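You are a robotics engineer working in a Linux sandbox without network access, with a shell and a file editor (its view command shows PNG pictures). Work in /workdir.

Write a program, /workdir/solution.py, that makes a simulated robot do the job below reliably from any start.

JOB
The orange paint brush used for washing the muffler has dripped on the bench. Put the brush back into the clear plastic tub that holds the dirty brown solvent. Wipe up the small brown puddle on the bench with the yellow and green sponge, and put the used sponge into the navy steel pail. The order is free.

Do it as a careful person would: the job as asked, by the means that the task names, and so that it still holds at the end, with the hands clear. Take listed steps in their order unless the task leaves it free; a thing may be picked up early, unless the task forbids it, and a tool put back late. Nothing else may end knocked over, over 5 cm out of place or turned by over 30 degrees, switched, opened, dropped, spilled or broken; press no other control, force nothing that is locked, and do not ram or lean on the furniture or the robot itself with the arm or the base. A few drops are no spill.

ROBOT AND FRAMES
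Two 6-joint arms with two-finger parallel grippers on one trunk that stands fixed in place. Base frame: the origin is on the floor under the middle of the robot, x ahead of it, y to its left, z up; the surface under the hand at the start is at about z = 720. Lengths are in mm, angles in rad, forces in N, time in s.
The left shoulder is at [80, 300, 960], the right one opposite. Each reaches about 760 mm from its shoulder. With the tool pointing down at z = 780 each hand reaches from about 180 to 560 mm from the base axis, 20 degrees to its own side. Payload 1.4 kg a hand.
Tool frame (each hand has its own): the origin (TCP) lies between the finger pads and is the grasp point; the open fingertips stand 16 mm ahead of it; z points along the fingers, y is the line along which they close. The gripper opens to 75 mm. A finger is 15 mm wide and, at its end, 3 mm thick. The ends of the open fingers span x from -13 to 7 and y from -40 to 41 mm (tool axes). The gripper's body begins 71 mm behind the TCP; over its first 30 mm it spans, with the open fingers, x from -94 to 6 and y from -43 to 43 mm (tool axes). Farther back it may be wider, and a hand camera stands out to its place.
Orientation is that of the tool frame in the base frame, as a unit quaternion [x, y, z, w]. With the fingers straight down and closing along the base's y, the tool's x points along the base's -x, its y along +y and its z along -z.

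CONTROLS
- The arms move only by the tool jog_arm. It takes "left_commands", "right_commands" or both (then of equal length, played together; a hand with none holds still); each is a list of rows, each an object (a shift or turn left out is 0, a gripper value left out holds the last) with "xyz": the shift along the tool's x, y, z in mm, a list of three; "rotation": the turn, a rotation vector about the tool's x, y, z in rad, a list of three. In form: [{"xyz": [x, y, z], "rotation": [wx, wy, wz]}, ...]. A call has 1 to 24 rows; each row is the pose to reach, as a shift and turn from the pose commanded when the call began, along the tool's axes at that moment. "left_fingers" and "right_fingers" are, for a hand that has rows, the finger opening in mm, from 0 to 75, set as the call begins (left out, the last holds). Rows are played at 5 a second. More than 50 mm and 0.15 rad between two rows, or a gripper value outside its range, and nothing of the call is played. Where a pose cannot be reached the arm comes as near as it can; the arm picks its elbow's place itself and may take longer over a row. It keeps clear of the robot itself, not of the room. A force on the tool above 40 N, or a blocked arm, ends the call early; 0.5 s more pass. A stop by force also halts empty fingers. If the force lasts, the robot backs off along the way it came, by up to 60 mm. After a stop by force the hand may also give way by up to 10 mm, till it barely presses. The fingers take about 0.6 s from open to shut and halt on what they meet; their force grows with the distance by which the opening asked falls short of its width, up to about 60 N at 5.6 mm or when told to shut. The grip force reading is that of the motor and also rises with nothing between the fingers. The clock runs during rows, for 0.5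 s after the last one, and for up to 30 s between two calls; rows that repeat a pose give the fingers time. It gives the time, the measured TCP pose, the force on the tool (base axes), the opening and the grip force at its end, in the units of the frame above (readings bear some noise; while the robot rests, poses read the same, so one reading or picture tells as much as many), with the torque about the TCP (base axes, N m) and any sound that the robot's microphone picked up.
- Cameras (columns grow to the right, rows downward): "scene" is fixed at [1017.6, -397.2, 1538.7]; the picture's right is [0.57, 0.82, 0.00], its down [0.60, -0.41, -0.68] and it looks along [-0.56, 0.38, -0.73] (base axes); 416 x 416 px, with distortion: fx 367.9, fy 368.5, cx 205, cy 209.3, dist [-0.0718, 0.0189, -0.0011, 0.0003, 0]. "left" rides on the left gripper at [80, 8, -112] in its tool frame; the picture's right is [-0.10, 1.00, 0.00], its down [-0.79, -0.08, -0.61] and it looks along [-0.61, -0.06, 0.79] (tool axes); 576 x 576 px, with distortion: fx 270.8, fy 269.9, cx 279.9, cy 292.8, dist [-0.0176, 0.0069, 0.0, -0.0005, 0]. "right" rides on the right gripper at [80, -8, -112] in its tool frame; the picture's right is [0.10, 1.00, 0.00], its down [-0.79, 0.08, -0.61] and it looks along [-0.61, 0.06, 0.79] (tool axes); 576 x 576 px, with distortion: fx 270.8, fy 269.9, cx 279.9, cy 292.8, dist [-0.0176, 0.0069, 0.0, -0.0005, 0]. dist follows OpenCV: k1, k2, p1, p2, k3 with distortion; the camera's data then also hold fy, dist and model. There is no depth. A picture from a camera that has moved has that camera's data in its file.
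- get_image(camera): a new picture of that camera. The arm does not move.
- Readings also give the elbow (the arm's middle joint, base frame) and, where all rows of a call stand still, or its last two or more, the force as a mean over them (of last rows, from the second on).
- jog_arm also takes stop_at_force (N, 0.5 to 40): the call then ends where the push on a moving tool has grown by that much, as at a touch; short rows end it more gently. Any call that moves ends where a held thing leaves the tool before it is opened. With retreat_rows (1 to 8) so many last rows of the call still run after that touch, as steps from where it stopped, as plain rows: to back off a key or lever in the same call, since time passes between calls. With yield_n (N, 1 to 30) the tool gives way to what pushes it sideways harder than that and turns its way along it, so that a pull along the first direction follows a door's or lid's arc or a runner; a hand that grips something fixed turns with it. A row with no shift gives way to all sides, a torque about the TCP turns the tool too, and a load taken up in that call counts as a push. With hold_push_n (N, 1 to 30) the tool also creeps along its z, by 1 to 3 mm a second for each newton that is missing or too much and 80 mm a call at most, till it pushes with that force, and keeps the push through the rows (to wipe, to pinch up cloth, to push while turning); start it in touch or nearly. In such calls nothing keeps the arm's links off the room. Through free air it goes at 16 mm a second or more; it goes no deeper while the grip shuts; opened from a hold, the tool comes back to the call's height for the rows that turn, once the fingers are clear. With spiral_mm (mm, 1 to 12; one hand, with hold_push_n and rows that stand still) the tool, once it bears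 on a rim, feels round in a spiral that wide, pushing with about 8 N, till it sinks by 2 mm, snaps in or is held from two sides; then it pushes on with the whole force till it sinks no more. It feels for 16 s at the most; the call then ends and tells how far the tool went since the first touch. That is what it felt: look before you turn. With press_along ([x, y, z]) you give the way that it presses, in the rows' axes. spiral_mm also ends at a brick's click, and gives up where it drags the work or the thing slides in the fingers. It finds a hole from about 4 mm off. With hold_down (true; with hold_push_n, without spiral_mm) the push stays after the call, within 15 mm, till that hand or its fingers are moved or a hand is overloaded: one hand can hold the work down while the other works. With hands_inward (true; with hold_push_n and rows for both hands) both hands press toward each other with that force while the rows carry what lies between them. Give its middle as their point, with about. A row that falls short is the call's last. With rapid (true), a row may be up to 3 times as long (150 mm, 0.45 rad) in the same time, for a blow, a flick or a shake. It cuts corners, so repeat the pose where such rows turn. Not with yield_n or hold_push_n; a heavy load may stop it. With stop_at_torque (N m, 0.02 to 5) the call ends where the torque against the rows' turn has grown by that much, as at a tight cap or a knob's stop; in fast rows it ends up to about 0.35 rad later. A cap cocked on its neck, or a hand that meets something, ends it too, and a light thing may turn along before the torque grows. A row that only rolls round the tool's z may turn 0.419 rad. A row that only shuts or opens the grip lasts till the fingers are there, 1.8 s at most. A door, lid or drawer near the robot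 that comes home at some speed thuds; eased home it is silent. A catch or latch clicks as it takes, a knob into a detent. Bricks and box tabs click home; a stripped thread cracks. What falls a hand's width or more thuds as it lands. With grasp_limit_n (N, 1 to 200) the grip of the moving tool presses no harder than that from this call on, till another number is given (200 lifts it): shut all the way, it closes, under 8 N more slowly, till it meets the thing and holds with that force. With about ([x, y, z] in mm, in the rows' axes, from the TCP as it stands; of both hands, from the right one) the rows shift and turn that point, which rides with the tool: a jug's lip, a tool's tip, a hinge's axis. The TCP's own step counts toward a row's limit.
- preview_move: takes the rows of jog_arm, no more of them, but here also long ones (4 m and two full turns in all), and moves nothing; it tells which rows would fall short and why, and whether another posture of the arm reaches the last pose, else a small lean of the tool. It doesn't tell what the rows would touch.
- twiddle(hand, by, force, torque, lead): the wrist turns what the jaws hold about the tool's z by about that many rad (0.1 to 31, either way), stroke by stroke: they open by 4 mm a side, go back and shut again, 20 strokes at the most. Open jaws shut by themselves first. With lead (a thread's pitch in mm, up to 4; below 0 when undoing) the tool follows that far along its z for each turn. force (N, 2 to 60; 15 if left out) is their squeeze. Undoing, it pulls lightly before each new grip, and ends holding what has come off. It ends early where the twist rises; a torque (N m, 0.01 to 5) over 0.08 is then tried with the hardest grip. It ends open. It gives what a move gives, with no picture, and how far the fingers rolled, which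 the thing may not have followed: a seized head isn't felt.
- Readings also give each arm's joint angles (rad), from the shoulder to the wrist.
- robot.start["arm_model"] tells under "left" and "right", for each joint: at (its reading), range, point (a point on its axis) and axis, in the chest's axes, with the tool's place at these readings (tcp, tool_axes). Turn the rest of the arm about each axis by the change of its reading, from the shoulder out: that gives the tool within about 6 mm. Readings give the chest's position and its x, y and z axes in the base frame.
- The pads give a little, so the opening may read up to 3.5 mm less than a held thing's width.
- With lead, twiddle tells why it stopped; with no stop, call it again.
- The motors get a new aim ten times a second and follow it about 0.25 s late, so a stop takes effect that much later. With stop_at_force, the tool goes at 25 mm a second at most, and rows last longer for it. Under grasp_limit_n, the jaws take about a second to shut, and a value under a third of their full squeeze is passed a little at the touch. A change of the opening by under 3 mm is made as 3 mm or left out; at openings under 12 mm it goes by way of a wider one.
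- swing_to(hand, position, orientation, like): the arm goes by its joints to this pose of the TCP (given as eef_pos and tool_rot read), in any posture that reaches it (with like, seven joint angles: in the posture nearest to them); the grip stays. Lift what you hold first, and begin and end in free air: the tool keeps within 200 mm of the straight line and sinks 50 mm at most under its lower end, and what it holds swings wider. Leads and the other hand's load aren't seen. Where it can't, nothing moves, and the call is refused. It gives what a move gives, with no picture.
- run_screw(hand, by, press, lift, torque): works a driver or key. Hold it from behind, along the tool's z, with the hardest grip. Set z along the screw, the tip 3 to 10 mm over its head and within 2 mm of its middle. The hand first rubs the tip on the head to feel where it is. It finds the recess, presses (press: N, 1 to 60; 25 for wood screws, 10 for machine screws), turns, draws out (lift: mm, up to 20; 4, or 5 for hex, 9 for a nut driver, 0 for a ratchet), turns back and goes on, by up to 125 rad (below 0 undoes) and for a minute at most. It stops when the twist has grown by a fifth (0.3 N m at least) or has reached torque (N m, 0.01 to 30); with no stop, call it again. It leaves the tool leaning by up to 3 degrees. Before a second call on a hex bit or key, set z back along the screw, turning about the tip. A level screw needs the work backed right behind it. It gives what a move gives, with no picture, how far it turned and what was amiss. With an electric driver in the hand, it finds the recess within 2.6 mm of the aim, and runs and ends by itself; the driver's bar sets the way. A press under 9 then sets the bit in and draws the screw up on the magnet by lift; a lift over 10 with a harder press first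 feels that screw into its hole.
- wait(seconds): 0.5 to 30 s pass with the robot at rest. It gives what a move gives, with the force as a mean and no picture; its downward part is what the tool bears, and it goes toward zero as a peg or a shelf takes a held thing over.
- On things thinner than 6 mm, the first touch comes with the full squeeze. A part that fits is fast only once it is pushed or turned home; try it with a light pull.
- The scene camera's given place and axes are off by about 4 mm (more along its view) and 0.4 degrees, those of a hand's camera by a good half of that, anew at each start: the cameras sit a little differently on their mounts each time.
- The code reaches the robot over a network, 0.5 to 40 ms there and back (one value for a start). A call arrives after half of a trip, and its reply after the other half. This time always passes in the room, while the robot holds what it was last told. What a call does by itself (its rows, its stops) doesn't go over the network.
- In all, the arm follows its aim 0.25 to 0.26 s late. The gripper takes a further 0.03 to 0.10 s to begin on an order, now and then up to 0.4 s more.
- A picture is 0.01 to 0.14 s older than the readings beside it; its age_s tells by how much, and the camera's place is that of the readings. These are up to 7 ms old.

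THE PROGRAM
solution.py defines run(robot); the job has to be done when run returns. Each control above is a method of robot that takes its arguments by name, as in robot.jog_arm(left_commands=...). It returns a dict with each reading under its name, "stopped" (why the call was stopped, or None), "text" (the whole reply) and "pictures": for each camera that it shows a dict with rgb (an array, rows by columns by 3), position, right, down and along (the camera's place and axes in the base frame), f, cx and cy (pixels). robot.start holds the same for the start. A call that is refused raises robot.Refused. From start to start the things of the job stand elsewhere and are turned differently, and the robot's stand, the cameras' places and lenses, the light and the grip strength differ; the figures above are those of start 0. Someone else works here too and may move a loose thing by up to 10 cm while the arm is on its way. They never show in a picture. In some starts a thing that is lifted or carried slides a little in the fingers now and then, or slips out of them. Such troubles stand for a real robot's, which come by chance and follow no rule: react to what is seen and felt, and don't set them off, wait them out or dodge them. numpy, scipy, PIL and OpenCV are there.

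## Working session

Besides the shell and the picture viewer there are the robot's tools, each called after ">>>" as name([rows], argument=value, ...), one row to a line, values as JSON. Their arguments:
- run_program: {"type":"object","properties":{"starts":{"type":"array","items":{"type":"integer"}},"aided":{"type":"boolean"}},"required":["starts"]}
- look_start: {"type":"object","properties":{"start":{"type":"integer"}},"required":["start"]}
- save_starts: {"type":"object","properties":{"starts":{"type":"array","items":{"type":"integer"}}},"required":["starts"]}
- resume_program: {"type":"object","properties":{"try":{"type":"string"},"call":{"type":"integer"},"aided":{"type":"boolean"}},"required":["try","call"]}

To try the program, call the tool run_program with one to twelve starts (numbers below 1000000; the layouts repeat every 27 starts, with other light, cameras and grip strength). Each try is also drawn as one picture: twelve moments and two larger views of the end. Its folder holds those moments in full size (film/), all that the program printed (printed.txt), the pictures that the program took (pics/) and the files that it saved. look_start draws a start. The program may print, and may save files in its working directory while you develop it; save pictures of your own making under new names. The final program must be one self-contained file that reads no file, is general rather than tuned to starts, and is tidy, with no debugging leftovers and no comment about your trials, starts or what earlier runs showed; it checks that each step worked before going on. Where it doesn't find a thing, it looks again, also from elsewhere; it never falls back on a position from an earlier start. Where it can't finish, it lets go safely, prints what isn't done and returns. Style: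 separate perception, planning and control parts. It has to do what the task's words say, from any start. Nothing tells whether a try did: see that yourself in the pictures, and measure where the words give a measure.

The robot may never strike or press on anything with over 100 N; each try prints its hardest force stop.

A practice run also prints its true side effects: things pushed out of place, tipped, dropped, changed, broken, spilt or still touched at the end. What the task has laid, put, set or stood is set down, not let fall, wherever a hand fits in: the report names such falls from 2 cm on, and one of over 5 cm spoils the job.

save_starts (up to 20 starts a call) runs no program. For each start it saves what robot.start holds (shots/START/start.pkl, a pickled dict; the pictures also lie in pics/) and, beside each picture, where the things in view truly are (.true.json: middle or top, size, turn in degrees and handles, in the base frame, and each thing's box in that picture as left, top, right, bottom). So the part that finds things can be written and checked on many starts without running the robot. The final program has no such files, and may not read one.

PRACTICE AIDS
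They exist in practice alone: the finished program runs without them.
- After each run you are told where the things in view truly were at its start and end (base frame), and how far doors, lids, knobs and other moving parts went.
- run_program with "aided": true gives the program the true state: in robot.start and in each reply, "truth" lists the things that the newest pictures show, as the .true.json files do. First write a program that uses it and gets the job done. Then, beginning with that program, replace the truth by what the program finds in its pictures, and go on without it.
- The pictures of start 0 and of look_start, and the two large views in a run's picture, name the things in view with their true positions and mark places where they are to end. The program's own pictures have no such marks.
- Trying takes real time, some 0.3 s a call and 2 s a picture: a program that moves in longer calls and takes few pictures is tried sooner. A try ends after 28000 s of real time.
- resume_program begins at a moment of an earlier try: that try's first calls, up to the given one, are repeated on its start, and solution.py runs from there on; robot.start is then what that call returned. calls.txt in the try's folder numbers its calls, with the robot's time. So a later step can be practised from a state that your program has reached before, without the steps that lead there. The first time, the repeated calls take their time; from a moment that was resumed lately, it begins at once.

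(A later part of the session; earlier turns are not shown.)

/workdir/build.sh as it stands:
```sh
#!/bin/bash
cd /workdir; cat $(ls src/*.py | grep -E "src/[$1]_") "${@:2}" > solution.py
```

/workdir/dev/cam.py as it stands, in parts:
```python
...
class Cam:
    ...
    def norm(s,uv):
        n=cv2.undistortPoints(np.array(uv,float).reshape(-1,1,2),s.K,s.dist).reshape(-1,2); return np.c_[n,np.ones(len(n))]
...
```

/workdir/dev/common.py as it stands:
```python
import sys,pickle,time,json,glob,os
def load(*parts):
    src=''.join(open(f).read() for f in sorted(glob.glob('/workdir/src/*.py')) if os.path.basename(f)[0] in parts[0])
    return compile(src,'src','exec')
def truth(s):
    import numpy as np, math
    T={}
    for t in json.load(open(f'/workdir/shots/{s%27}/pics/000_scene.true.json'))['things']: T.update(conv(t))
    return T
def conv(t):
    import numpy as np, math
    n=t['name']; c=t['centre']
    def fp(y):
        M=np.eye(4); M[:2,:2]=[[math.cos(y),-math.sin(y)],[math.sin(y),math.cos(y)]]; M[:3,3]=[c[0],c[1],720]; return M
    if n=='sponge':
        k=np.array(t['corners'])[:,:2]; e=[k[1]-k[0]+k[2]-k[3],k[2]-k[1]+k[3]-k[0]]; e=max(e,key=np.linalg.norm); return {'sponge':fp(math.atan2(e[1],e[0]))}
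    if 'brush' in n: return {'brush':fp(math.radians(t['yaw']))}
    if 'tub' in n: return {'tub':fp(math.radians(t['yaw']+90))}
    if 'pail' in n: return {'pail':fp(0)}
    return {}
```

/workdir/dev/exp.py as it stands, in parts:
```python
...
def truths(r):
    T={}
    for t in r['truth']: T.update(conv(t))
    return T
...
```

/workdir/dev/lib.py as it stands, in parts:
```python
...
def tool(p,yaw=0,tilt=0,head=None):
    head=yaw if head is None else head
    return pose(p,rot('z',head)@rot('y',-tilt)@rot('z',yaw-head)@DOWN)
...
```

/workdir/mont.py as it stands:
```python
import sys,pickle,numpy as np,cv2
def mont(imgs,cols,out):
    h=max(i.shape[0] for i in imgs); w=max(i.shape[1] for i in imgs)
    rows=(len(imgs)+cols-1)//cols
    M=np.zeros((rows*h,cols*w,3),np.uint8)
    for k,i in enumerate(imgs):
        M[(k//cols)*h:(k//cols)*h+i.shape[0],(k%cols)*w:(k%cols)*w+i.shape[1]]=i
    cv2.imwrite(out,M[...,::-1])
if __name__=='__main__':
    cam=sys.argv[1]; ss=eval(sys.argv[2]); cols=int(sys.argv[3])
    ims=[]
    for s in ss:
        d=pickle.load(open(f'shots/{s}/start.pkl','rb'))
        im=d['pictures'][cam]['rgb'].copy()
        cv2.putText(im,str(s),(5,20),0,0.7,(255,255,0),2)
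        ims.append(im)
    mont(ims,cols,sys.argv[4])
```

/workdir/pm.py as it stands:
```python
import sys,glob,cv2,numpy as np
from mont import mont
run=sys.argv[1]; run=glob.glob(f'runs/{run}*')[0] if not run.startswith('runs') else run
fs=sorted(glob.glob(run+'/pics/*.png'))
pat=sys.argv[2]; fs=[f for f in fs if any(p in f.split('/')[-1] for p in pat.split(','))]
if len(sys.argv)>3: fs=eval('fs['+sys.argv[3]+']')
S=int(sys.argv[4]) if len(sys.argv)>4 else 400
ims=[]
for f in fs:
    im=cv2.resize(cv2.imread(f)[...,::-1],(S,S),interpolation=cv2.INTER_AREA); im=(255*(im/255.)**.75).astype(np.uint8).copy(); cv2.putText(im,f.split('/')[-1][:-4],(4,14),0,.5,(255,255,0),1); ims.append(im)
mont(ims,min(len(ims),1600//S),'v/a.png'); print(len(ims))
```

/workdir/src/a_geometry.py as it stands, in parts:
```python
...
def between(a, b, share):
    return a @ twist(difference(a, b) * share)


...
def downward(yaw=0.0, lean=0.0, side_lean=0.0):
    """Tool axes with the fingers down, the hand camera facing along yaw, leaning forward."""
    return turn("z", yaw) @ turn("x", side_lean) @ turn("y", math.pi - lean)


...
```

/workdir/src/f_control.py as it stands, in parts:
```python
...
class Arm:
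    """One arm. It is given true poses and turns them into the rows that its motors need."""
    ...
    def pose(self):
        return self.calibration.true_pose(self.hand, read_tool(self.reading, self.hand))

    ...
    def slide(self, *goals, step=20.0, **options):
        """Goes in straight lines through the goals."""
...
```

>>> run_program(starts=[108,109,110,111,112,113,114,115,116], aided=true)

```text
start 108: the program ran to its end; ended at 37 s after 23 calls; force stops 0; side effects: sponge was laid on the spill, not wiped over it; picture: runs/011_start108/film.png
truly, at the start (base frame, mm): orange paint brush middle [449.0, -155.0, 726.0], turned -38.0 degrees; clear plastic tub middle [409.0, 238.0, 749.0], turned 17.0 degrees; sponge middle [616.0, 162.0, 736.0]; navy steel pail middle [696.0, -130.0, 795.0], turned -110.0 degrees; chrome heat shield middle [725.0, 285.0, 728.0], turned -76.0 degrees; exhaust paint lid middle [725.0, 155.0, 722.0], turned -90.0 degrees
truly, at the end (base frame, mm): orange paint brush middle [449.0, -155.0, 726.0], turned -38.0 degrees; clear plastic tub middle [409.0, 238.0, 749.0], turned 17.0 degrees; sponge middle [616.0, 162.0, 736.0]; navy steel pail middle [696.0, -130.0, 795.0], turned -110.0 degrees; chrome heat shield middle [725.0, 285.0, 728.0], turned -76.0 degrees; exhaust paint lid middle [725.0, 155.0, 722.0], turned -90.0 degrees

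start 109: the program ran to its end; ended at 35 s after 23 calls; force stops 0; side effects: sponge was laid on the spill, not wiped over it; picture: runs/011_start109/film.png
truly, at the start (base frame, mm): orange paint brush middle [363.0, -188.0, 726.0], turned 158.0 degrees; clear plastic tub middle [406.0, 250.0, 749.0], turned -82.0 degrees; sponge middle [578.0, 42.0, 736.0]; navy steel pail middle [609.0, -158.0, 795.0], turned 126.0 degrees; chrome heat shield middle [675.0, 235.0, 728.0], turned -76.0 degrees; exhaust paint lid middle [675.0, 105.0, 722.0], turned -90.0 degrees; steel parts tray middle [810.0, 245.0, 734.0], turned -88.0 degrees
truly, at the end (base frame, mm): orange paint brush middle [363.0, -188.0, 726.0], turned 158.0 degrees; clear plastic tub middle [406.0, 250.0, 749.0], turned -82.0 degrees; sponge middle [578.0, 42.0, 736.0]; navy steel pail middle [609.0, -158.0, 795.0], turned 126.0 degrees; chrome heat shield middle [675.0, 235.0, 728.0], turned -76.0 degrees; exhaust paint lid middle [675.0, 105.0, 722.0], turned -90.0 degrees; steel parts tray middle [810.0, 245.0, 734.0], turned -88.0 degrees; copper exhaust gasket middle [750.0, 50.0, 722.0], turned -90.0 degrees

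start 110: the program ran to its end; ended at 36 s after 23 calls; force stops 0; side effects: sponge was laid on the spill, not wiped over it; picture: runs/011_start110/film.png
truly, at the start (base frame, mm): orange paint brush middle [411.0, -172.0, 726.0], turned -146.0 degrees; clear plastic tub middle [526.0, 257.0, 749.0], turned 26.0 degrees; sponge middle [654.0, -6.0, 736.0]; navy steel pail middle [627.0, -194.0, 795.0], turned -4.0 degrees; chrome heat shield middle [725.0, 235.0, 728.0], turned -76.0 degrees; exhaust paint lid middle [725.0, 105.0, 722.0], turned -90.0 degrees
truly, at the end (base frame, mm): orange paint brush middle [426.0, -76.0, 726.0], turned -151.0 degrees; clear plastic tub middle [526.0, 257.0, 749.0], turned 26.0 degrees; sponge middle [654.0, -6.0, 736.0]; navy steel pail middle [627.0, -194.0, 795.0], turned -4.0 degrees; chrome heat shield middle [725.0, 235.0, 728.0], turned -76.0 degrees; exhaust paint lid middle [725.0, 105.0, 722.0], turned -90.0 degrees

start 111: the program ran to its end; ended at 36 s after 23 calls; force stops 0; side effects: sponge was laid on the spill, not wiped over it; picture: runs/011_start111/film.png
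truly, at the start (base frame, mm): orange paint brush middle [471.0, -221.0, 726.0], turned -15.0 degrees; clear plastic tub middle [529.0, 255.0, 749.0], turned 58.0 degrees; sponge middle [657.0, 58.0, 736.0]; navy steel pail middle [746.0, -108.0, 795.0], turned -172.0 degrees; chrome heat shield middle [775.0, 235.0, 728.0], turned -76.0 degrees
truly, at the end (base frame, mm): orange paint brush middle [471.0, -221.0, 726.0], turned -15.0 degrees; clear plastic tub middle [529.0, 255.0, 749.0], turned 58.0 degrees; sponge middle [657.0, 58.0, 736.0]; navy steel pail middle [746.0, -108.0, 795.0], turned -172.0 degrees; chrome heat shield middle [775.0, 235.0, 728.0], turned -76.0 degrees; exhaust paint lid middle [775.0, 105.0, 722.0], turned -90.0 degrees

start 112: the program ran to its end; ended at 38 s after 23 calls; force stops 0; side effects: sponge was laid on the spill, not wiped over it; picture: runs/011_start112/film.png
truly, at the start (base frame, mm): orange paint brush middle [463.0, -213.0, 726.0], turned 127.0 degrees; clear plastic tub middle [511.0, 185.0, 749.0], turned 110.0 degrees; sponge middle [685.0, 56.0, 736.0]; navy steel pail middle [785.0, -157.0, 795.0], turned 175.0 degrees; chrome heat shield middle [775.0, 235.0, 728.0], turned -76.0 degrees
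truly, at the end (base frame, mm): orange paint brush middle [463.0, -213.0, 726.0], turned 127.0 degrees; clear plastic tub middle [511.0, 185.0, 749.0], turned 110.0 degrees; sponge middle [685.0, 56.0, 736.0]; navy steel pail middle [785.0, -157.0, 795.0], turned 175.0 degrees; chrome heat shield middle [775.0, 235.0, 728.0], turned -76.0 degrees; exhaust paint lid middle [775.0, 105.0, 722.0], turned -90.0 degrees

start 113: the program ran to its end; ended at 38 s after 23 calls; force stops 0; side effects: sponge was laid on the spill, not wiped over it; picture: runs/011_start113/film.png
truly, at the start (base frame, mm): orange paint brush middle [425.0, -291.0, 726.0], turned 167.0 degrees; clear plastic tub middle [389.0, 253.0, 749.0], turned 134.0 degrees; sponge middle [612.0, 57.0, 736.0]; navy steel pail middle [642.0, -186.0, 795.0], turned -98.0 degrees; chrome heat shield middle [725.0, 235.0, 728.0], turned -76.0 degrees; exhaust paint lid middle [725.0, 105.0, 722.0], turned -90.0 degrees
truly, at the end (base frame, mm): orange paint brush middle [399.0, -365.0, 726.0], turned 176.0 degrees; clear plastic tub middle [389.0, 253.0, 749.0], turned 134.0 degrees; sponge middle [612.0, 57.0, 736.0]; navy steel pail middle [642.0, -186.0, 795.0], turned -98.0 degrees; chrome heat shield middle [725.0, 235.0, 728.0], turned -76.0 degrees; exhaust paint lid middle [725.0, 105.0, 722.0], turned -90.0 degrees

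start 114: the program ran to its end; ended at 35 s after 23 calls; force stops 0; side effects: sponge was laid on the spill, not wiped over it; picture: runs/011_start114/film.png
truly, at the start (base frame, mm): orange paint brush middle [386.0, -253.0, 726.0], turned 46.0 degrees; clear plastic tub middle [450.0, 240.0, 749.0], turned 33.0 degrees; sponge middle [608.0, 155.0, 736.0]; navy steel pail middle [685.0, -108.0, 795.0], turned -159.0 degrees; chrome heat shield middle [725.0, 235.0, 728.0], turned -76.0 degrees; exhaust paint lid middle [725.0, 105.0, 722.0], turned -90.0 degrees
truly, at the end (base frame, mm): orange paint brush middle [386.0, -253.0, 726.0], turned 46.0 degrees; clear plastic tub middle [450.0, 240.0, 749.0], turned 33.0 degrees; sponge middle [608.0, 155.0, 736.0]; navy steel pail middle [610.0, -50.0, 795.0], turned -158.0 degrees; chrome heat shield middle [725.0, 235.0, 728.0], turned -76.0 degrees; exhaust paint lid middle [725.0, 105.0, 722.0], turned -90.0 degrees

start 115: the program ran to its end; ended at 36 s after 23 calls; force stops 0; side effects: sponge was laid on the spill, not wiped over it; picture: runs/011_start115/film.png
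truly, at the start (base frame, mm): orange paint brush middle [386.0, -115.0, 726.0], turned 1.0 degrees; clear plastic tub middle [462.0, 259.0, 749.0], turned -14.0 degrees; sponge middle [576.0, 59.0, 736.0]; navy steel pail middle [632.0, -188.0, 795.0], turned 51.0 degrees; chrome heat shield middle [675.0, 235.0, 728.0], turned -76.0 degrees; exhaust paint lid middle [675.0, 105.0, 722.0], turned -90.0 degrees; steel parts tray middle [810.0, 245.0, 734.0], turned -88.0 degrees
truly, at the end (base frame, mm): orange paint brush middle [386.0, -115.0, 726.0], turned 1.0 degrees; clear plastic tub middle [462.0, 259.0, 749.0], turned -14.0 degrees; sponge middle [576.0, 59.0, 736.0]; navy steel pail middle [632.0, -188.0, 795.0], turned 51.0 degrees; chrome heat shield middle [675.0, 235.0, 728.0], turned -76.0 degrees; exhaust paint lid middle [675.0, 105.0, 722.0], turned -90.0 degrees; steel parts tray middle [810.0, 245.0, 734.0], turned -88.0 degrees

start 116: the program ran to its end; ended at 39 s after 23 calls; force stops 0; side effects: sponge was laid on the spill, not wiped over it; picture: runs/011_start116/film.png
truly, at the start (base frame, mm): orange paint brush middle [390.0, -185.0, 726.0], turned 122.0 degrees; clear plastic tub middle [414.0, 203.0, 749.0], turned -144.0 degrees; sponge middle [591.0, 74.0, 736.0]; navy steel pail middle [588.0, -176.0, 795.0], turned 77.0 degrees; chrome heat shield middle [725.0, 235.0, 728.0], turned -76.0 degrees; exhaust paint lid middle [725.0, 105.0, 722.0], turned -90.0 degrees
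truly, at the end (base frame, mm): orange paint brush middle [390.0, -185.0, 726.0], turned 122.0 degrees; clear plastic tub middle [414.0, 203.0, 749.0], turned -144.0 degrees; sponge middle [591.0, 74.0, 736.0]; navy steel pail middle [588.0, -176.0, 795.0], turned 77.0 degrees; chrome heat shield middle [725.0, 235.0, 728.0], turned -76.0 degrees; exhaust paint lid middle [725.0, 105.0, 722.0], turned -90.0 degrees
```

>>> run_program(starts=[117,118,119,120,121,122,123,124,125], aided=true)

```text
start 117: the program ran to its end; ended at 37 s after 23 calls; force stops 0; side effects: sponge was laid on the spill, not wiped over it; picture: runs/012_start117/film.png
truly, at the start (base frame, mm): orange paint brush middle [371.0, -296.0, 726.0], turned 116.0 degrees; clear plastic tub middle [406.0, 208.0, 749.0], turned 22.0 degrees; sponge middle [614.0, 64.0, 736.0]; navy steel pail middle [590.0, -191.0, 795.0], turned 63.0 degrees; chrome heat shield middle [725.0, 235.0, 728.0], turned -76.0 degrees; exhaust paint lid middle [725.0, 105.0, 722.0], turned -90.0 degrees
truly, at the end (base frame, mm): orange paint brush middle [371.0, -296.0, 726.0], turned 116.0 degrees; clear plastic tub middle [406.0, 208.0, 749.0], turned 22.0 degrees; sponge middle [614.0, 64.0, 736.0]; navy steel pail middle [590.0, -191.0, 795.0], turned 63.0 degrees; chrome heat shield middle [725.0, 235.0, 728.0], turned -76.0 degrees; exhaust paint lid middle [725.0, 105.0, 722.0], turned -90.0 degrees

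start 118: the program ran to its end; ended at 40 s after 23 calls; force stops 0; side effects: sponge was laid on the spill, not wiped over it; picture: runs/012_start118/film.png
truly, at the start (base frame, mm): orange paint brush middle [471.0, -209.0, 726.0], turned -19.0 degrees; clear plastic tub middle [487.0, 195.0, 749.0], turned 14.0 degrees; sponge middle [669.0, 197.0, 736.0]; navy steel pail middle [740.0, -135.0, 795.0], turned 163.0 degrees; chrome heat shield middle [775.0, 235.0, 728.0], turned -76.0 degrees
truly, at the end (base frame, mm): orange paint brush middle [471.0, -209.0, 726.0], turned -19.0 degrees; clear plastic tub middle [487.0, 195.0, 749.0], turned 14.0 degrees; sponge middle [669.0, 197.0, 736.0]; navy steel pail middle [740.0, -135.0, 795.0], turned 163.0 degrees; chrome heat shield middle [775.0, 235.0, 728.0], turned -76.0 degrees

start 119: the program ran to its end; ended at 35 s after 23 calls; force stops 0; side effects: navy pail was pushed out of place; sponge was laid on the spill, not wiped over it; picture: runs/012_start119/film.png
truly, at the start (base frame, mm): orange paint brush middle [338.0, -131.0, 726.0], turned 66.0 degrees; clear plastic tub middle [414.0, 176.0, 749.0], turned 113.0 degrees; sponge middle [587.0, 83.0, 736.0]; navy steel pail middle [534.0, -155.0, 795.0], turned -108.0 degrees; chrome heat shield middle [675.0, 235.0, 728.0], turned -76.0 degrees; exhaust paint lid middle [675.0, 105.0, 722.0], turned -90.0 degrees; steel parts tray middle [810.0, 245.0, 734.0], turned -88.0 degrees
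truly, at the end (base frame, mm): orange paint brush middle [338.0, -131.0, 726.0], turned 66.0 degrees; clear plastic tub middle [414.0, 176.0, 749.0], turned 113.0 degrees; sponge middle [587.0, 83.0, 736.0]; navy steel pail middle [526.0, -80.0, 795.0], turned -98.0 degrees; chrome heat shield middle [675.0, 235.0, 728.0], turned -76.0 degrees; exhaust paint lid middle [675.0, 105.0, 722.0], turned -90.0 degrees; steel parts tray middle [810.0, 245.0, 734.0], turned -88.0 degrees

start 120: the program ran to its end; ended at 39 s after 23 calls; force stops 0; side effects: sponge was laid on the spill, not wiped over it; picture: runs/012_start120/film.png
truly, at the start (base frame, mm): orange paint brush middle [422.0, -129.0, 726.0], turned -107.0 degrees; clear plastic tub middle [392.0, 266.0, 749.0], turned -17.0 degrees; sponge middle [525.0, 222.0, 736.0]; navy steel pail middle [688.0, -73.0, 795.0], turned -8.0 degrees; chrome heat shield middle [725.0, 285.0, 728.0], turned -76.0 degrees; exhaust paint lid middle [725.0, 155.0, 722.0], turned -90.0 degrees
truly, at the end (base frame, mm): orange paint brush middle [422.0, -129.0, 726.0], turned -107.0 degrees; clear plastic tub middle [392.0, 266.0, 749.0], turned -17.0 degrees; sponge middle [525.0, 222.0, 736.0]; navy steel pail middle [688.0, -73.0, 795.0], turned -8.0 degrees; chrome heat shield middle [725.0, 285.0, 728.0], turned -76.0 degrees; exhaust paint lid middle [725.0, 155.0, 722.0], turned -90.0 degrees

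start 121: the program ran to its end; ended at 39 s after 23 calls; force stops 0; side effects: sponge was laid on the spill, not wiped over it; picture: runs/012_start121/film.png
truly, at the start (base frame, mm): orange paint brush middle [427.0, -370.0, 726.0], turned 125.0 degrees; clear plastic tub middle [482.0, 181.0, 749.0], turned -19.0 degrees; sponge middle [620.0, 121.0, 736.0]; navy steel pail middle [662.0, -205.0, 795.0], turned -20.0 degrees; chrome heat shield middle [725.0, 185.0, 728.0], turned -76.0 degrees; exhaust paint lid middle [725.0, 55.0, 722.0], turned -90.0 degrees
truly, at the end (base frame, mm): orange paint brush middle [427.0, -370.0, 726.0], turned 125.0 degrees; clear plastic tub middle [482.0, 181.0, 749.0], turned -19.0 degrees; sponge middle [620.0, 121.0, 736.0]; navy steel pail middle [662.0, -205.0, 795.0], turned -20.0 degrees; chrome heat shield middle [725.0, 185.0, 728.0], turned -76.0 degrees; exhaust paint lid middle [725.0, 55.0, 722.0], turned -90.0 degrees

start 122: the program ran to its end; ended at 35 s after 23 calls; force stops 0; side effects: sponge was laid on the spill, not wiped over it; picture: runs/012_start122/film.png
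truly, at the start (base frame, mm): orange paint brush middle [411.0, -120.0, 726.0], turned 163.0 degrees; clear plastic tub middle [535.0, 270.0, 749.0], turned -99.0 degrees; sponge middle [635.0, 114.0, 736.0]; navy steel pail middle [661.0, -108.0, 795.0], turned 76.0 degrees; chrome heat shield middle [725.0, 285.0, 728.0], turned -76.0 degrees; exhaust paint lid middle [725.0, 155.0, 722.0], turned -90.0 degrees
truly, at the end (base frame, mm): orange paint brush middle [411.0, -120.0, 726.0], turned 163.0 degrees; clear plastic tub middle [535.0, 270.0, 749.0], turned -99.0 degrees; sponge middle [635.0, 114.0, 736.0]; navy steel pail middle [661.0, -108.0, 795.0], turned 76.0 degrees; chrome heat shield middle [725.0, 285.0, 728.0], turned -76.0 degrees; exhaust paint lid middle [725.0, 155.0, 722.0], turned -90.0 degrees

start 123: the program ran to its end; ended at 41 s after 23 calls; force stops 0; side effects: sponge was laid on the spill, not wiped over it; picture: runs/012_start123/film.png
truly, at the start (base frame, mm): orange paint brush middle [472.0, -306.0, 726.0], turned 148.0 degrees; clear plastic tub middle [475.0, 232.0, 749.0], turned 143.0 degrees; sponge middle [623.0, 127.0, 736.0]; navy steel pail middle [729.0, -107.0, 795.0], turned 29.0 degrees; chrome heat shield middle [775.0, 235.0, 728.0], turned -76.0 degrees
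truly, at the end (base frame, mm): orange paint brush middle [472.0, -306.0, 726.0], turned 148.0 degrees; clear plastic tub middle [475.0, 232.0, 749.0], turned 143.0 degrees; sponge middle [623.0, 127.0, 736.0]; navy steel pail middle [729.0, -107.0, 795.0], turned 29.0 degrees; chrome heat shield middle [775.0, 235.0, 728.0], turned -76.0 degrees; exhaust paint lid middle [775.0, 105.0, 722.0], turned -90.0 degrees

start 124: the program ran to its end; ended at 35 s after 23 calls; force stops 0; side effects: sponge was laid on the spill, not wiped over it; picture: runs/012_start124/film.png
truly, at the start (base frame, mm): orange paint brush middle [305.0, -137.0, 726.0], turned -91.0 degrees; clear plastic tub middle [353.0, 209.0, 749.0], turned 116.0 degrees; sponge middle [546.0, 131.0, 736.0]; navy steel pail middle [544.0, -184.0, 795.0], turned -173.0 degrees; chrome heat shield middle [675.0, 235.0, 728.0], turned -76.0 degrees; exhaust paint lid middle [675.0, 105.0, 722.0], turned -90.0 degrees; steel parts tray middle [810.0, 245.0, 734.0], turned -88.0 degrees
truly, at the end (base frame, mm): orange paint brush middle [305.0, -137.0, 726.0], turned -91.0 degrees; clear plastic tub middle [353.0, 209.0, 749.0], turned 116.0 degrees; sponge middle [546.0, 131.0, 736.0]; navy steel pail middle [601.0, -110.0, 795.0], turned -173.0 degrees; chrome heat shield middle [675.0, 235.0, 728.0], turned -76.0 degrees; exhaust paint lid middle [675.0, 105.0, 722.0], turned -90.0 degrees; steel parts tray middle [810.0, 245.0, 734.0], turned -88.0 degrees

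start 125: the program ran to its end; ended at 38 s after 23 calls; force stops 0; side effects: sponge was laid on the spill, not wiped over it; picture: runs/012_start125/film.png
truly, at the start (base frame, mm): orange paint brush middle [540.0, -145.0, 726.0], turned 82.0 degrees; clear plastic tub middle [386.0, 206.0, 749.0], turned 85.0 degrees; sponge middle [582.0, 138.0, 736.0]; navy steel pail middle [699.0, -118.0, 795.0], turned -101.0 degrees; chrome heat shield middle [725.0, 235.0, 728.0], turned -76.0 degrees; exhaust paint lid middle [725.0, 105.0, 722.0], turned -90.0 degrees
truly, at the end (base frame, mm): orange paint brush middle [540.0, -145.0, 726.0], turned 82.0 degrees; clear plastic tub middle [386.0, 206.0, 749.0], turned 85.0 degrees; sponge middle [582.0, 138.0, 736.0]; navy steel pail middle [699.0, -118.0, 795.0], turned -101.0 degrees; chrome heat shield middle [725.0, 235.0, 728.0], turned -76.0 degrees; exhaust paint lid middle [725.0, 105.0, 722.0], turned -90.0 degrees
```

>>> run_program(starts=[126,127,128,129,130,131,132,133,134], aided=true)

```text
start 126: the program ran to its end; ended at 37 s after 23 calls; force stops 0; side effects: sponge was laid on the spill, not wiped over it; picture: runs/013_start126/film.png
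truly, at the start (base frame, mm): orange paint brush middle [395.0, -214.0, 726.0], turned -47.0 degrees; clear plastic tub middle [400.0, 287.0, 749.0], turned 139.0 degrees; sponge middle [578.0, 111.0, 736.0]; navy steel pail middle [672.0, -157.0, 795.0], turned 90.0 degrees; chrome heat shield middle [675.0, 285.0, 728.0], turned -76.0 degrees; exhaust paint lid middle [675.0, 155.0, 722.0], turned -90.0 degrees; copper exhaust gasket middle [750.0, 100.0, 722.0], turned -90.0 degrees; steel parts tray middle [810.0, 295.0, 734.0], turned -88.0 degrees
truly, at the end (base frame, mm): orange paint brush middle [395.0, -214.0, 726.0], turned -47.0 degrees; clear plastic tub middle [400.0, 287.0, 749.0], turned 139.0 degrees; sponge middle [578.0, 111.0, 736.0]; navy steel pail middle [672.0, -157.0, 795.0], turned 90.0 degrees; chrome heat shield middle [675.0, 285.0, 728.0], turned -76.0 degrees; exhaust paint lid middle [675.0, 155.0, 722.0], turned -90.0 degrees; copper exhaust gasket middle [750.0, 100.0, 722.0], turned -90.0 degrees; steel parts tray middle [810.0, 295.0, 734.0], turned -88.0 degrees

start 127: the program ran to its end; ended at 34 s after 23 calls; force stops 0; side effects: sponge was laid on the spill, not wiped over it; picture: runs/013_start127/film.png
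truly, at the start (base frame, mm): orange paint brush middle [392.0, -150.0, 726.0], turned 37.0 degrees; clear plastic tub middle [428.0, 193.0, 749.0], turned 84.0 degrees; sponge middle [627.0, 71.0, 736.0]; navy steel pail middle [653.0, -173.0, 795.0], turned 61.0 degrees; chrome heat shield middle [725.0, 235.0, 728.0], turned -76.0 degrees; exhaust paint lid middle [725.0, 105.0, 722.0], turned -90.0 degrees
truly, at the end (base frame, mm): orange paint brush middle [392.0, -150.0, 726.0], turned 37.0 degrees; clear plastic tub middle [428.0, 193.0, 749.0], turned 84.0 degrees; sponge middle [627.0, 71.0, 736.0]; navy steel pail middle [653.0, -173.0, 795.0], turned 61.0 degrees; chrome heat shield middle [725.0, 235.0, 728.0], turned -76.0 degrees; exhaust paint lid middle [725.0, 105.0, 722.0], turned -90.0 degrees

start 128: the program ran to its end; ended at 38 s after 23 calls; force stops 0; side effects: sponge was laid on the spill, not wiped over it; picture: runs/013_start128/film.png
truly, at the start (base frame, mm): orange paint brush middle [377.0, -312.0, 726.0], turned 104.0 degrees; clear plastic tub middle [396.0, 187.0, 749.0], turned -31.0 degrees; sponge middle [591.0, 80.0, 736.0]; navy steel pail middle [686.0, -225.0, 795.0], turned -124.0 degrees; chrome heat shield middle [725.0, 185.0, 728.0], turned -76.0 degrees; exhaust paint lid middle [725.0, 55.0, 722.0], turned -90.0 degrees
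truly, at the end (base frame, mm): orange paint brush middle [377.0, -312.0, 726.0], turned 104.0 degrees; clear plastic tub middle [396.0, 187.0, 749.0], turned -31.0 degrees; sponge middle [591.0, 80.0, 736.0]; navy steel pail middle [686.0, -225.0, 795.0], turned -124.0 degrees; chrome heat shield middle [725.0, 185.0, 728.0], turned -76.0 degrees; exhaust paint lid middle [725.0, 55.0, 722.0], turned -90.0 degrees

start 129: the program ran to its end; ended at 37 s after 23 calls; force stops 0; side effects: sponge was laid on the spill, not wiped over it; picture: runs/013_start129/film.png
truly, at the start (base frame, mm): orange paint brush middle [489.0, -264.0, 726.0], turned -137.0 degrees; clear plastic tub middle [514.0, 218.0, 749.0], turned 71.0 degrees; sponge middle [625.0, 4.0, 736.0]; navy steel pail middle [716.0, -202.0, 795.0], turned -129.0 degrees; chrome heat shield middle [725.0, 185.0, 728.0], turned -76.0 degrees; exhaust paint lid middle [725.0, 55.0, 722.0], turned -90.0 degrees
truly, at the end (base frame, mm): orange paint brush middle [489.0, -264.0, 726.0], turned -137.0 degrees; clear plastic tub middle [514.0, 218.0, 749.0], turned 71.0 degrees; sponge middle [625.0, 4.0, 736.0]; navy steel pail middle [716.0, -202.0, 795.0], turned -129.0 degrees; chrome heat shield middle [725.0, 185.0, 728.0], turned -76.0 degrees; exhaust paint lid middle [725.0, 55.0, 722.0], turned -90.0 degrees

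start 130: the program ran to its end; ended at 37 s after 23 calls; force stops 0; side effects: sponge was laid on the spill, not wiped over it; picture: runs/013_start130/film.png
truly, at the start (base frame, mm): orange paint brush middle [373.0, -66.0, 726.0], turned -109.0 degrees; clear plastic tub middle [450.0, 243.0, 749.0], turned 166.0 degrees; sponge middle [618.0, 262.0, 736.0]; navy steel pail middle [674.0, -144.0, 795.0], turned -2.0 degrees; chrome heat shield middle [725.0, 285.0, 728.0], turned -76.0 degrees; exhaust paint lid middle [725.0, 155.0, 722.0], turned -90.0 degrees
truly, at the end (base frame, mm): orange paint brush middle [373.0, -66.0, 726.0], turned -109.0 degrees; clear plastic tub middle [450.0, 243.0, 749.0], turned 166.0 degrees; sponge middle [618.0, 262.0, 736.0]; navy steel pail middle [674.0, -144.0, 795.0], turned -2.0 degrees; chrome heat shield middle [725.0, 285.0, 728.0], turned -76.0 degrees; exhaust paint lid middle [725.0, 155.0, 722.0], turned -90.0 degrees

start 131: the program ran to its end; ended at 37 s after 23 calls; force stops 0; side effects: sponge was laid on the spill, not wiped over it; picture: runs/013_start131/film.png
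truly, at the start (base frame, mm): orange paint brush middle [471.0, -197.0, 726.0], turned 57.0 degrees; clear plastic tub middle [482.0, 211.0, 749.0], turned -65.0 degrees; sponge middle [679.0, 8.0, 736.0]; navy steel pail middle [766.0, -256.0, 795.0], turned -80.0 degrees; chrome heat shield middle [775.0, 185.0, 728.0], turned -76.0 degrees
truly, at the end (base frame, mm): orange paint brush middle [471.0, -197.0, 726.0], turned 57.0 degrees; clear plastic tub middle [482.0, 211.0, 749.0], turned -65.0 degrees; sponge middle [679.0, 8.0, 736.0]; navy steel pail middle [766.0, -256.0, 795.0], turned -80.0 degrees; chrome heat shield middle [775.0, 185.0, 728.0], turned -76.0 degrees

start 132: the program ran to its end; ended at 36 s after 23 calls; force stops 0; side effects: sponge was laid on the spill, not wiped over it; picture: runs/013_start132/film.png
truly, at the start (base frame, mm): orange paint brush middle [281.0, -92.0, 726.0], turned -91.0 degrees; clear plastic tub middle [345.0, 199.0, 749.0], turned -123.0 degrees; sponge middle [547.0, 123.0, 736.0]; navy steel pail middle [649.0, -183.0, 795.0], turned 153.0 degrees; chrome heat shield middle [675.0, 185.0, 728.0], turned -76.0 degrees; exhaust paint lid middle [675.0, 55.0, 722.0], turned -90.0 degrees
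truly, at the end (base frame, mm): orange paint brush middle [281.0, -92.0, 726.0], turned -91.0 degrees; clear plastic tub middle [345.0, 199.0, 749.0], turned -123.0 degrees; sponge middle [547.0, 123.0, 736.0]; navy steel pail middle [649.0, -183.0, 795.0], turned 153.0 degrees; chrome heat shield middle [675.0, 185.0, 728.0], turned -76.0 degrees; exhaust paint lid middle [675.0, 55.0, 722.0], turned -90.0 degrees

start 133: the program ran to its end; ended at 38 s after 23 calls; force stops 0; side effects: sponge was laid on the spill, not wiped over it; picture: runs/013_start133/film.png
truly, at the start (base frame, mm): orange paint brush middle [401.0, -32.0, 726.0], turned -87.0 degrees; clear plastic tub middle [520.0, 303.0, 749.0], turned -31.0 degrees; sponge middle [621.0, 123.0, 736.0]; navy steel pail middle [631.0, -118.0, 795.0], turned -155.0 degrees; chrome heat shield middle [725.0, 285.0, 728.0], turned -76.0 degrees; exhaust paint lid middle [725.0, 155.0, 722.0], turned -90.0 degrees
truly, at the end (base frame, mm): orange paint brush middle [438.0, 47.0, 726.0], turned -90.0 degrees; clear plastic tub middle [520.0, 303.0, 749.0], turned -31.0 degrees; sponge middle [621.0, 123.0, 736.0]; navy steel pail middle [631.0, -118.0, 795.0], turned -155.0 degrees; chrome heat shield middle [725.0, 285.0, 728.0], turned -76.0 degrees; exhaust paint lid middle [725.0, 155.0, 722.0], turned -90.0 degrees

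start 134: the program ran to its end; ended at 36 s after 23 calls; force stops 0; side effects: sponge was laid on the spill, not wiped over it; picture: runs/013_start134/film.png
truly, at the start (base frame, mm): orange paint brush middle [378.0, -260.0, 726.0], turned 117.0 degrees; clear plastic tub middle [403.0, 261.0, 749.0], turned 67.0 degrees; sponge middle [611.0, 215.0, 736.0]; navy steel pail middle [705.0, -123.0, 795.0], turned -107.0 degrees; chrome heat shield middle [725.0, 235.0, 728.0], turned -76.0 degrees; exhaust paint lid middle [725.0, 105.0, 722.0], turned -90.0 degrees
truly, at the end (base frame, mm): orange paint brush middle [378.0, -260.0, 726.0], turned 117.0 degrees; clear plastic tub middle [403.0, 261.0, 749.0], turned 67.0 degrees; sponge middle [611.0, 215.0, 736.0]; navy steel pail middle [705.0, -123.0, 795.0], turned -107.0 degrees; chrome heat shield middle [725.0, 235.0, 728.0], turned -76.0 degrees; exhaust paint lid middle [725.0, 105.0, 722.0], turned -90.0 degrees
```

```bash
cd /workdir && python3 pm.py 011_start114 left,right,scene ":" 400
```

```text
14
```

View /workdir/v/a.png

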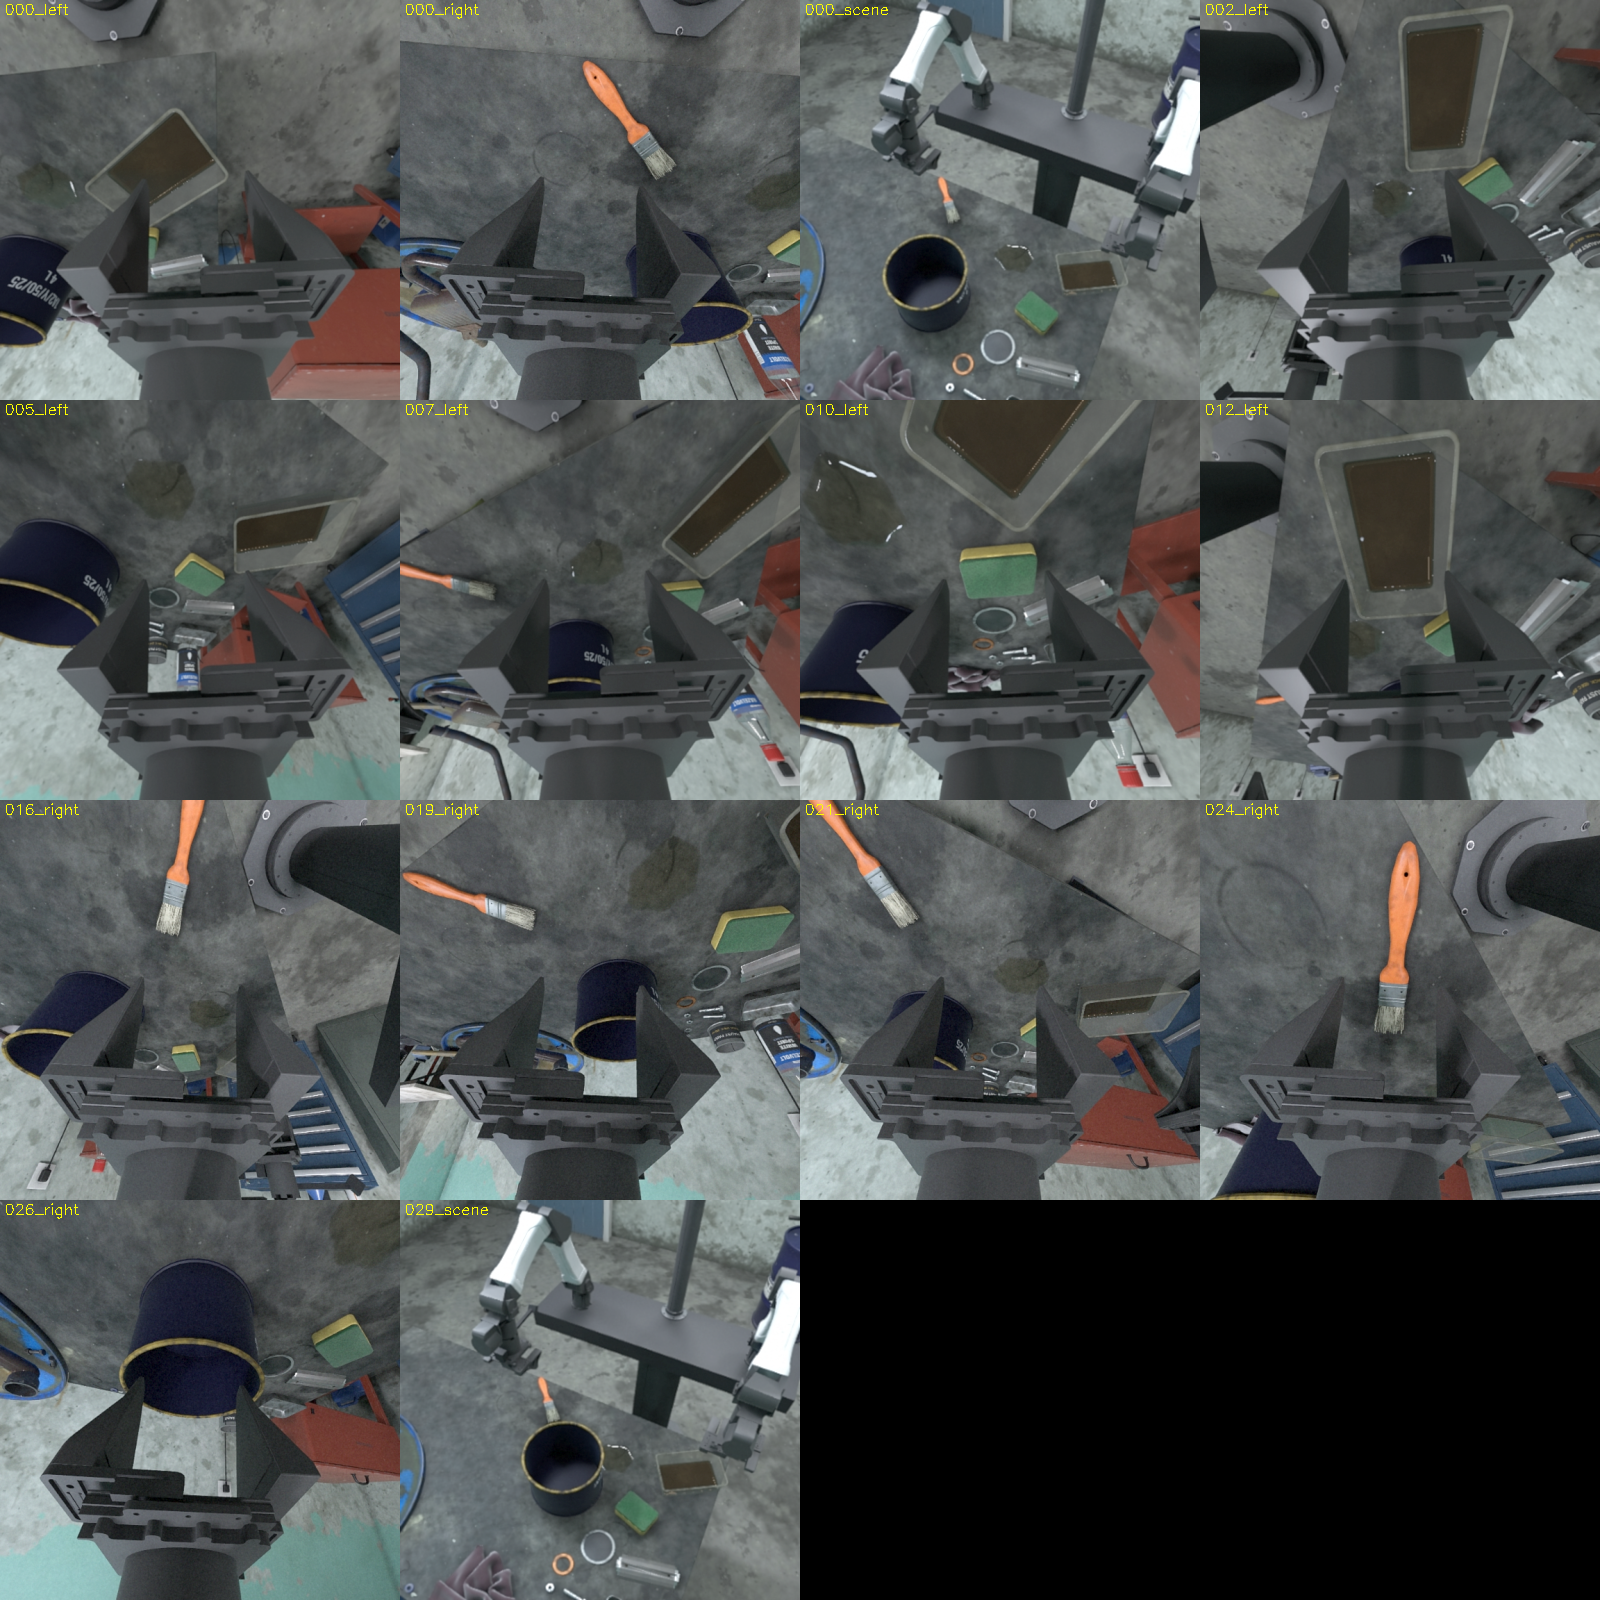

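```bash
cd /workdir && cat > dev/data.py <<'EOF'
import sys; sys.path.insert(0,'/workdir/dev'); sys.path.insert(0,'/workdir')
from common import *
def views(s,G):
    run=glob.glob(f'/workdir/runs/01[1-3]_start{s}')[0]; D=pickle.load(open(run+'/views.pkl','rb')); V=[]
    T={}
    for t in D['truth0']: T.update(conv(t))
    for d,tag in zip(D['views'],D['tags']):
        v=G['View'].__new__(G['View']); v.__dict__.update(d); v.tag=tag
        for t in d.get('truth',[]): T.update(conv(t))
        v.T=dict(T); V.append(v)
    return V,D
EOF
cat > /tmp/t.py <<'EOF'
import sys; sys.path.insert(0,'/workdir/dev'); from data import *; exec(load('ab'))
for s in (110,113,114,119,124,133):
    V,D=views(s,globals()); print(s)
    for a,b in zip(V,V[1:]):
        for n in a.T:
            if np.linalg.norm(a.T[n][:3,3]-b.T[n][:3,3])>1: print('  ',n,a.tag,None if a.tool is None else a.tool[:3,3].round(),'->',b.tag,None if b.tool is None else b.tool[:3,3].round(),a.T[n][:2,3],b.T[n][:2,3])
EOF
python3 /tmp/t.py; python3 - <<'EOF'
import cv2
im=cv2.imread('/workdir/runs/012_start119/film.png'); print(im.shape)
EOF
```

```text
110
   brush r2 [381. -61. 927.] -> brush [ 413. -171.  792.] [ 411. -172.] [ 420. -114.]
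   brush brush [ 413. -171.  792.] -> pail [ 520. -215.  943.] [ 420. -114.] [426. -76.]
113
   brush r2 [380. -63. 925.] -> brush [ 427. -291.  796.] [ 425. -291.] [ 405. -350.]
   brush brush [ 427. -291.  796.] -> pail [ 533. -209.  940.] [ 405. -350.] [ 399. -365.]
114
   pail pail [ 582. -142.  939.] -> scene2 None [ 685. -108.] [610. -50.]
119
   pail r2 [381. -62. 925.] -> brush [ 353. -121.  819.] [ 534. -155.] [526. -80.]
124
   pail pail [ 435. -208.  938.] -> scene2 None [ 544. -184.] [ 601. -110.]
133
   brush r2 [382. -61. 925.] -> brush [403. -32. 795.] [401. -32.] [438.  47.]
(1000, 1280, 3)
```

View /workdir/runs/012_start119/film.png

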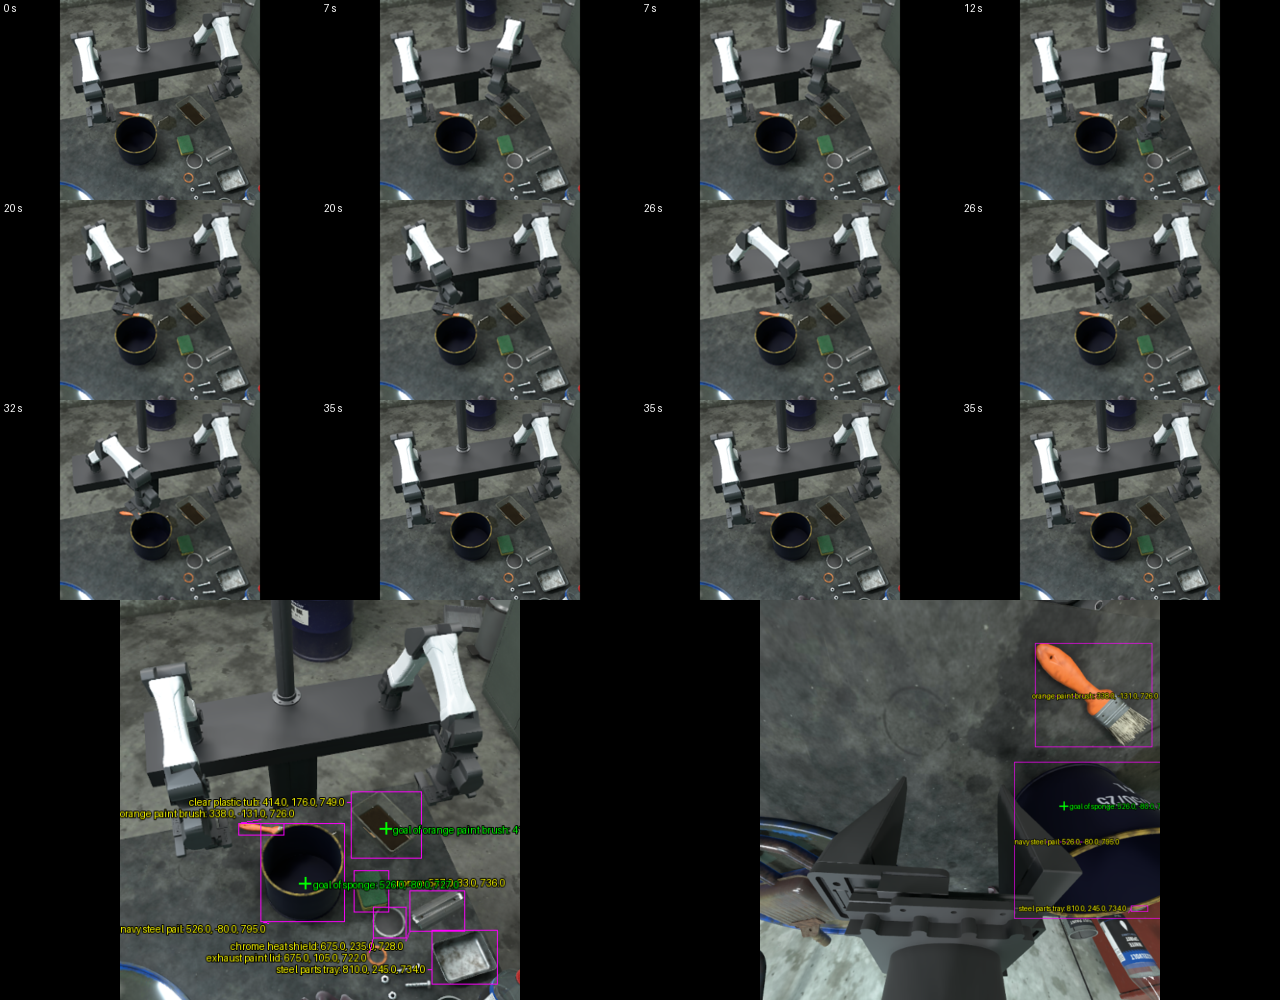

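```bash
cd /workdir && cut -c1-110 runs/012_start119/calls.txt | sed -n 14,24p; cat > dev/e7.py <<'EOF'
def run(robot):
    T=truths(robot.start); 
    class C:
        true_pose=staticmethod(lambda h,p:p); read_pose=staticmethod(lambda h,p:p)
    A=Arm(robot,'right',C); T=truths(robot.get_image(camera='scene'))
    def st(tag):
        r=robot.get_image(camera='scene'); t=truths(r); print(tag,r['time'],A.pose[:3,3].round(),t['pail'][:2,3],A.reading['right_wrist_force'])
    st('0'); robot.wait(seconds=3); st('w')
    G=pose((353,-121,819),downward(np.radians(66),0.0)); S=A.aim
    for k in range(1,7):
        A.slide(between(S,G,k/6)); st(k)
    robot.wait(seconds=3); st('w')
EOF
./build.sh abdf dev/exp.py dev/e7.py
```

```text
14 23.5 s jog_arm
15 23.5 s get_image
16 26.1 s jog_arm
17 26.1 s get_image
18 29.4 s jog_arm
19 29.4 s get_image
20 32.5 s jog_arm
21 32.5 s get_image
22 35.0 s jog_arm
23 35.0 s get_image
```

>>> resume_program(try="012_start119", call=17, aided=true)

```text
start 119: the program crashed; ended at 26 s after 2 calls; force stops 0; side effects: sponge was laid on the spill, not wiped over it; picture: runs/014_start119/film.png
truly, at the start (base frame, mm): orange paint brush middle [338.0, -131.0, 726.0], turned 66.0 degrees; clear plastic tub middle [414.0, 176.0, 749.0], turned 113.0 degrees; sponge middle [587.0, 83.0, 736.0]; navy steel pail middle [534.0, -155.0, 795.0], turned -108.0 degrees; chrome heat shield middle [675.0, 235.0, 728.0], turned -76.0 degrees; exhaust paint lid middle [675.0, 105.0, 722.0], turned -90.0 degrees; steel parts tray middle [810.0, 245.0, 734.0], turned -88.0 degrees
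truly, at the end (base frame, mm): orange paint brush middle [338.0, -131.0, 726.0], turned 66.0 degrees; clear plastic tub middle [414.0, 176.0, 749.0], turned 113.0 degrees; sponge middle [587.0, 83.0, 736.0]; navy steel pail middle [534.0, -155.0, 795.0], turned -108.0 degrees; chrome heat shield middle [675.0, 235.0, 728.0], turned -76.0 degrees; exhaust paint lid middle [675.0, 105.0, 722.0], turned -90.0 degrees; copper exhaust gasket middle [750.0, 50.0, 722.0], turned -90.0 degrees; steel parts tray middle [810.0, 245.0, 734.0], turned -88.0 degrees
Traceback (most recent call last):
  File "solution.py", line 728, in run
    st('0'); robot.wait(seconds=3); st('w')
    ~~^^^^^
  File "solution.py", line 727, in st
    r=robot.get_image(camera='scene'); t=truths(r); print(tag,r['time'],A.pose[:3,3].round(),t['pail'][:2,3],A.reading['right_wrist_force'])
                                                              ~^^^^^^^^
KeyError: 'time'
```

```bash
cd /workdir && python3 pm.py 012_start119 right "-3:" 500
```

```text
3
```

View /workdir/v/a.png

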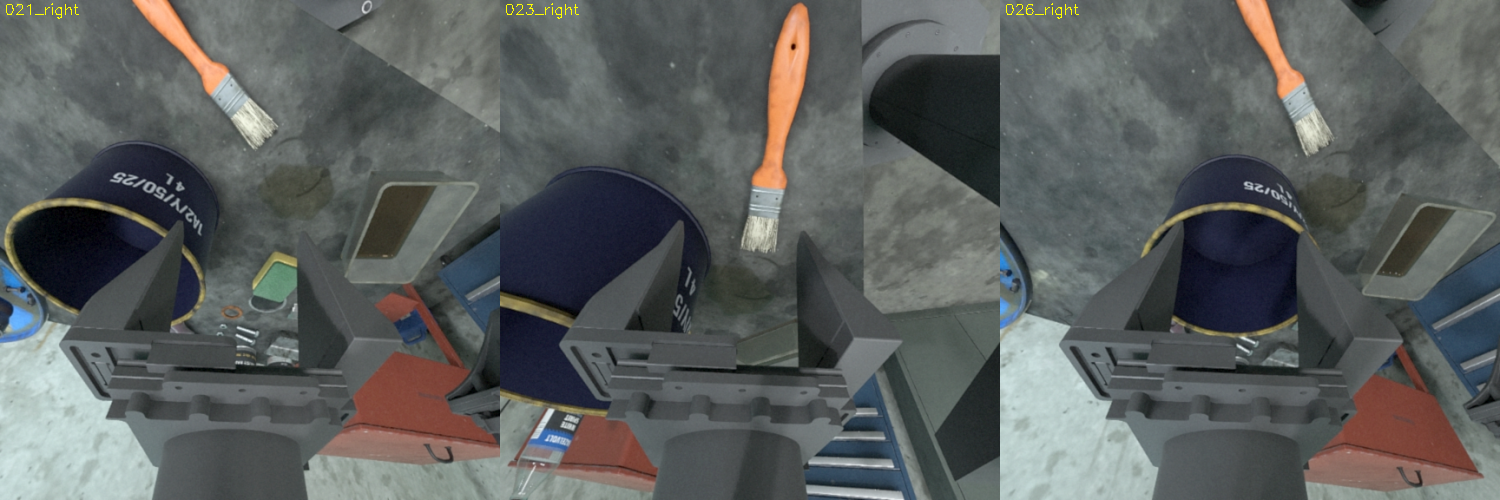

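```bash
cd /workdir && sed -i "s/r\['time'\]/A.reading.get('time')/; s/A=Arm(robot,'right',C);/robot.start=robot.wait(seconds=0.5); A=Arm(robot,'right',C);/" dev/e7.py && ./build.sh abdf dev/exp.py dev/e7.py
```

```text
(no output)
```

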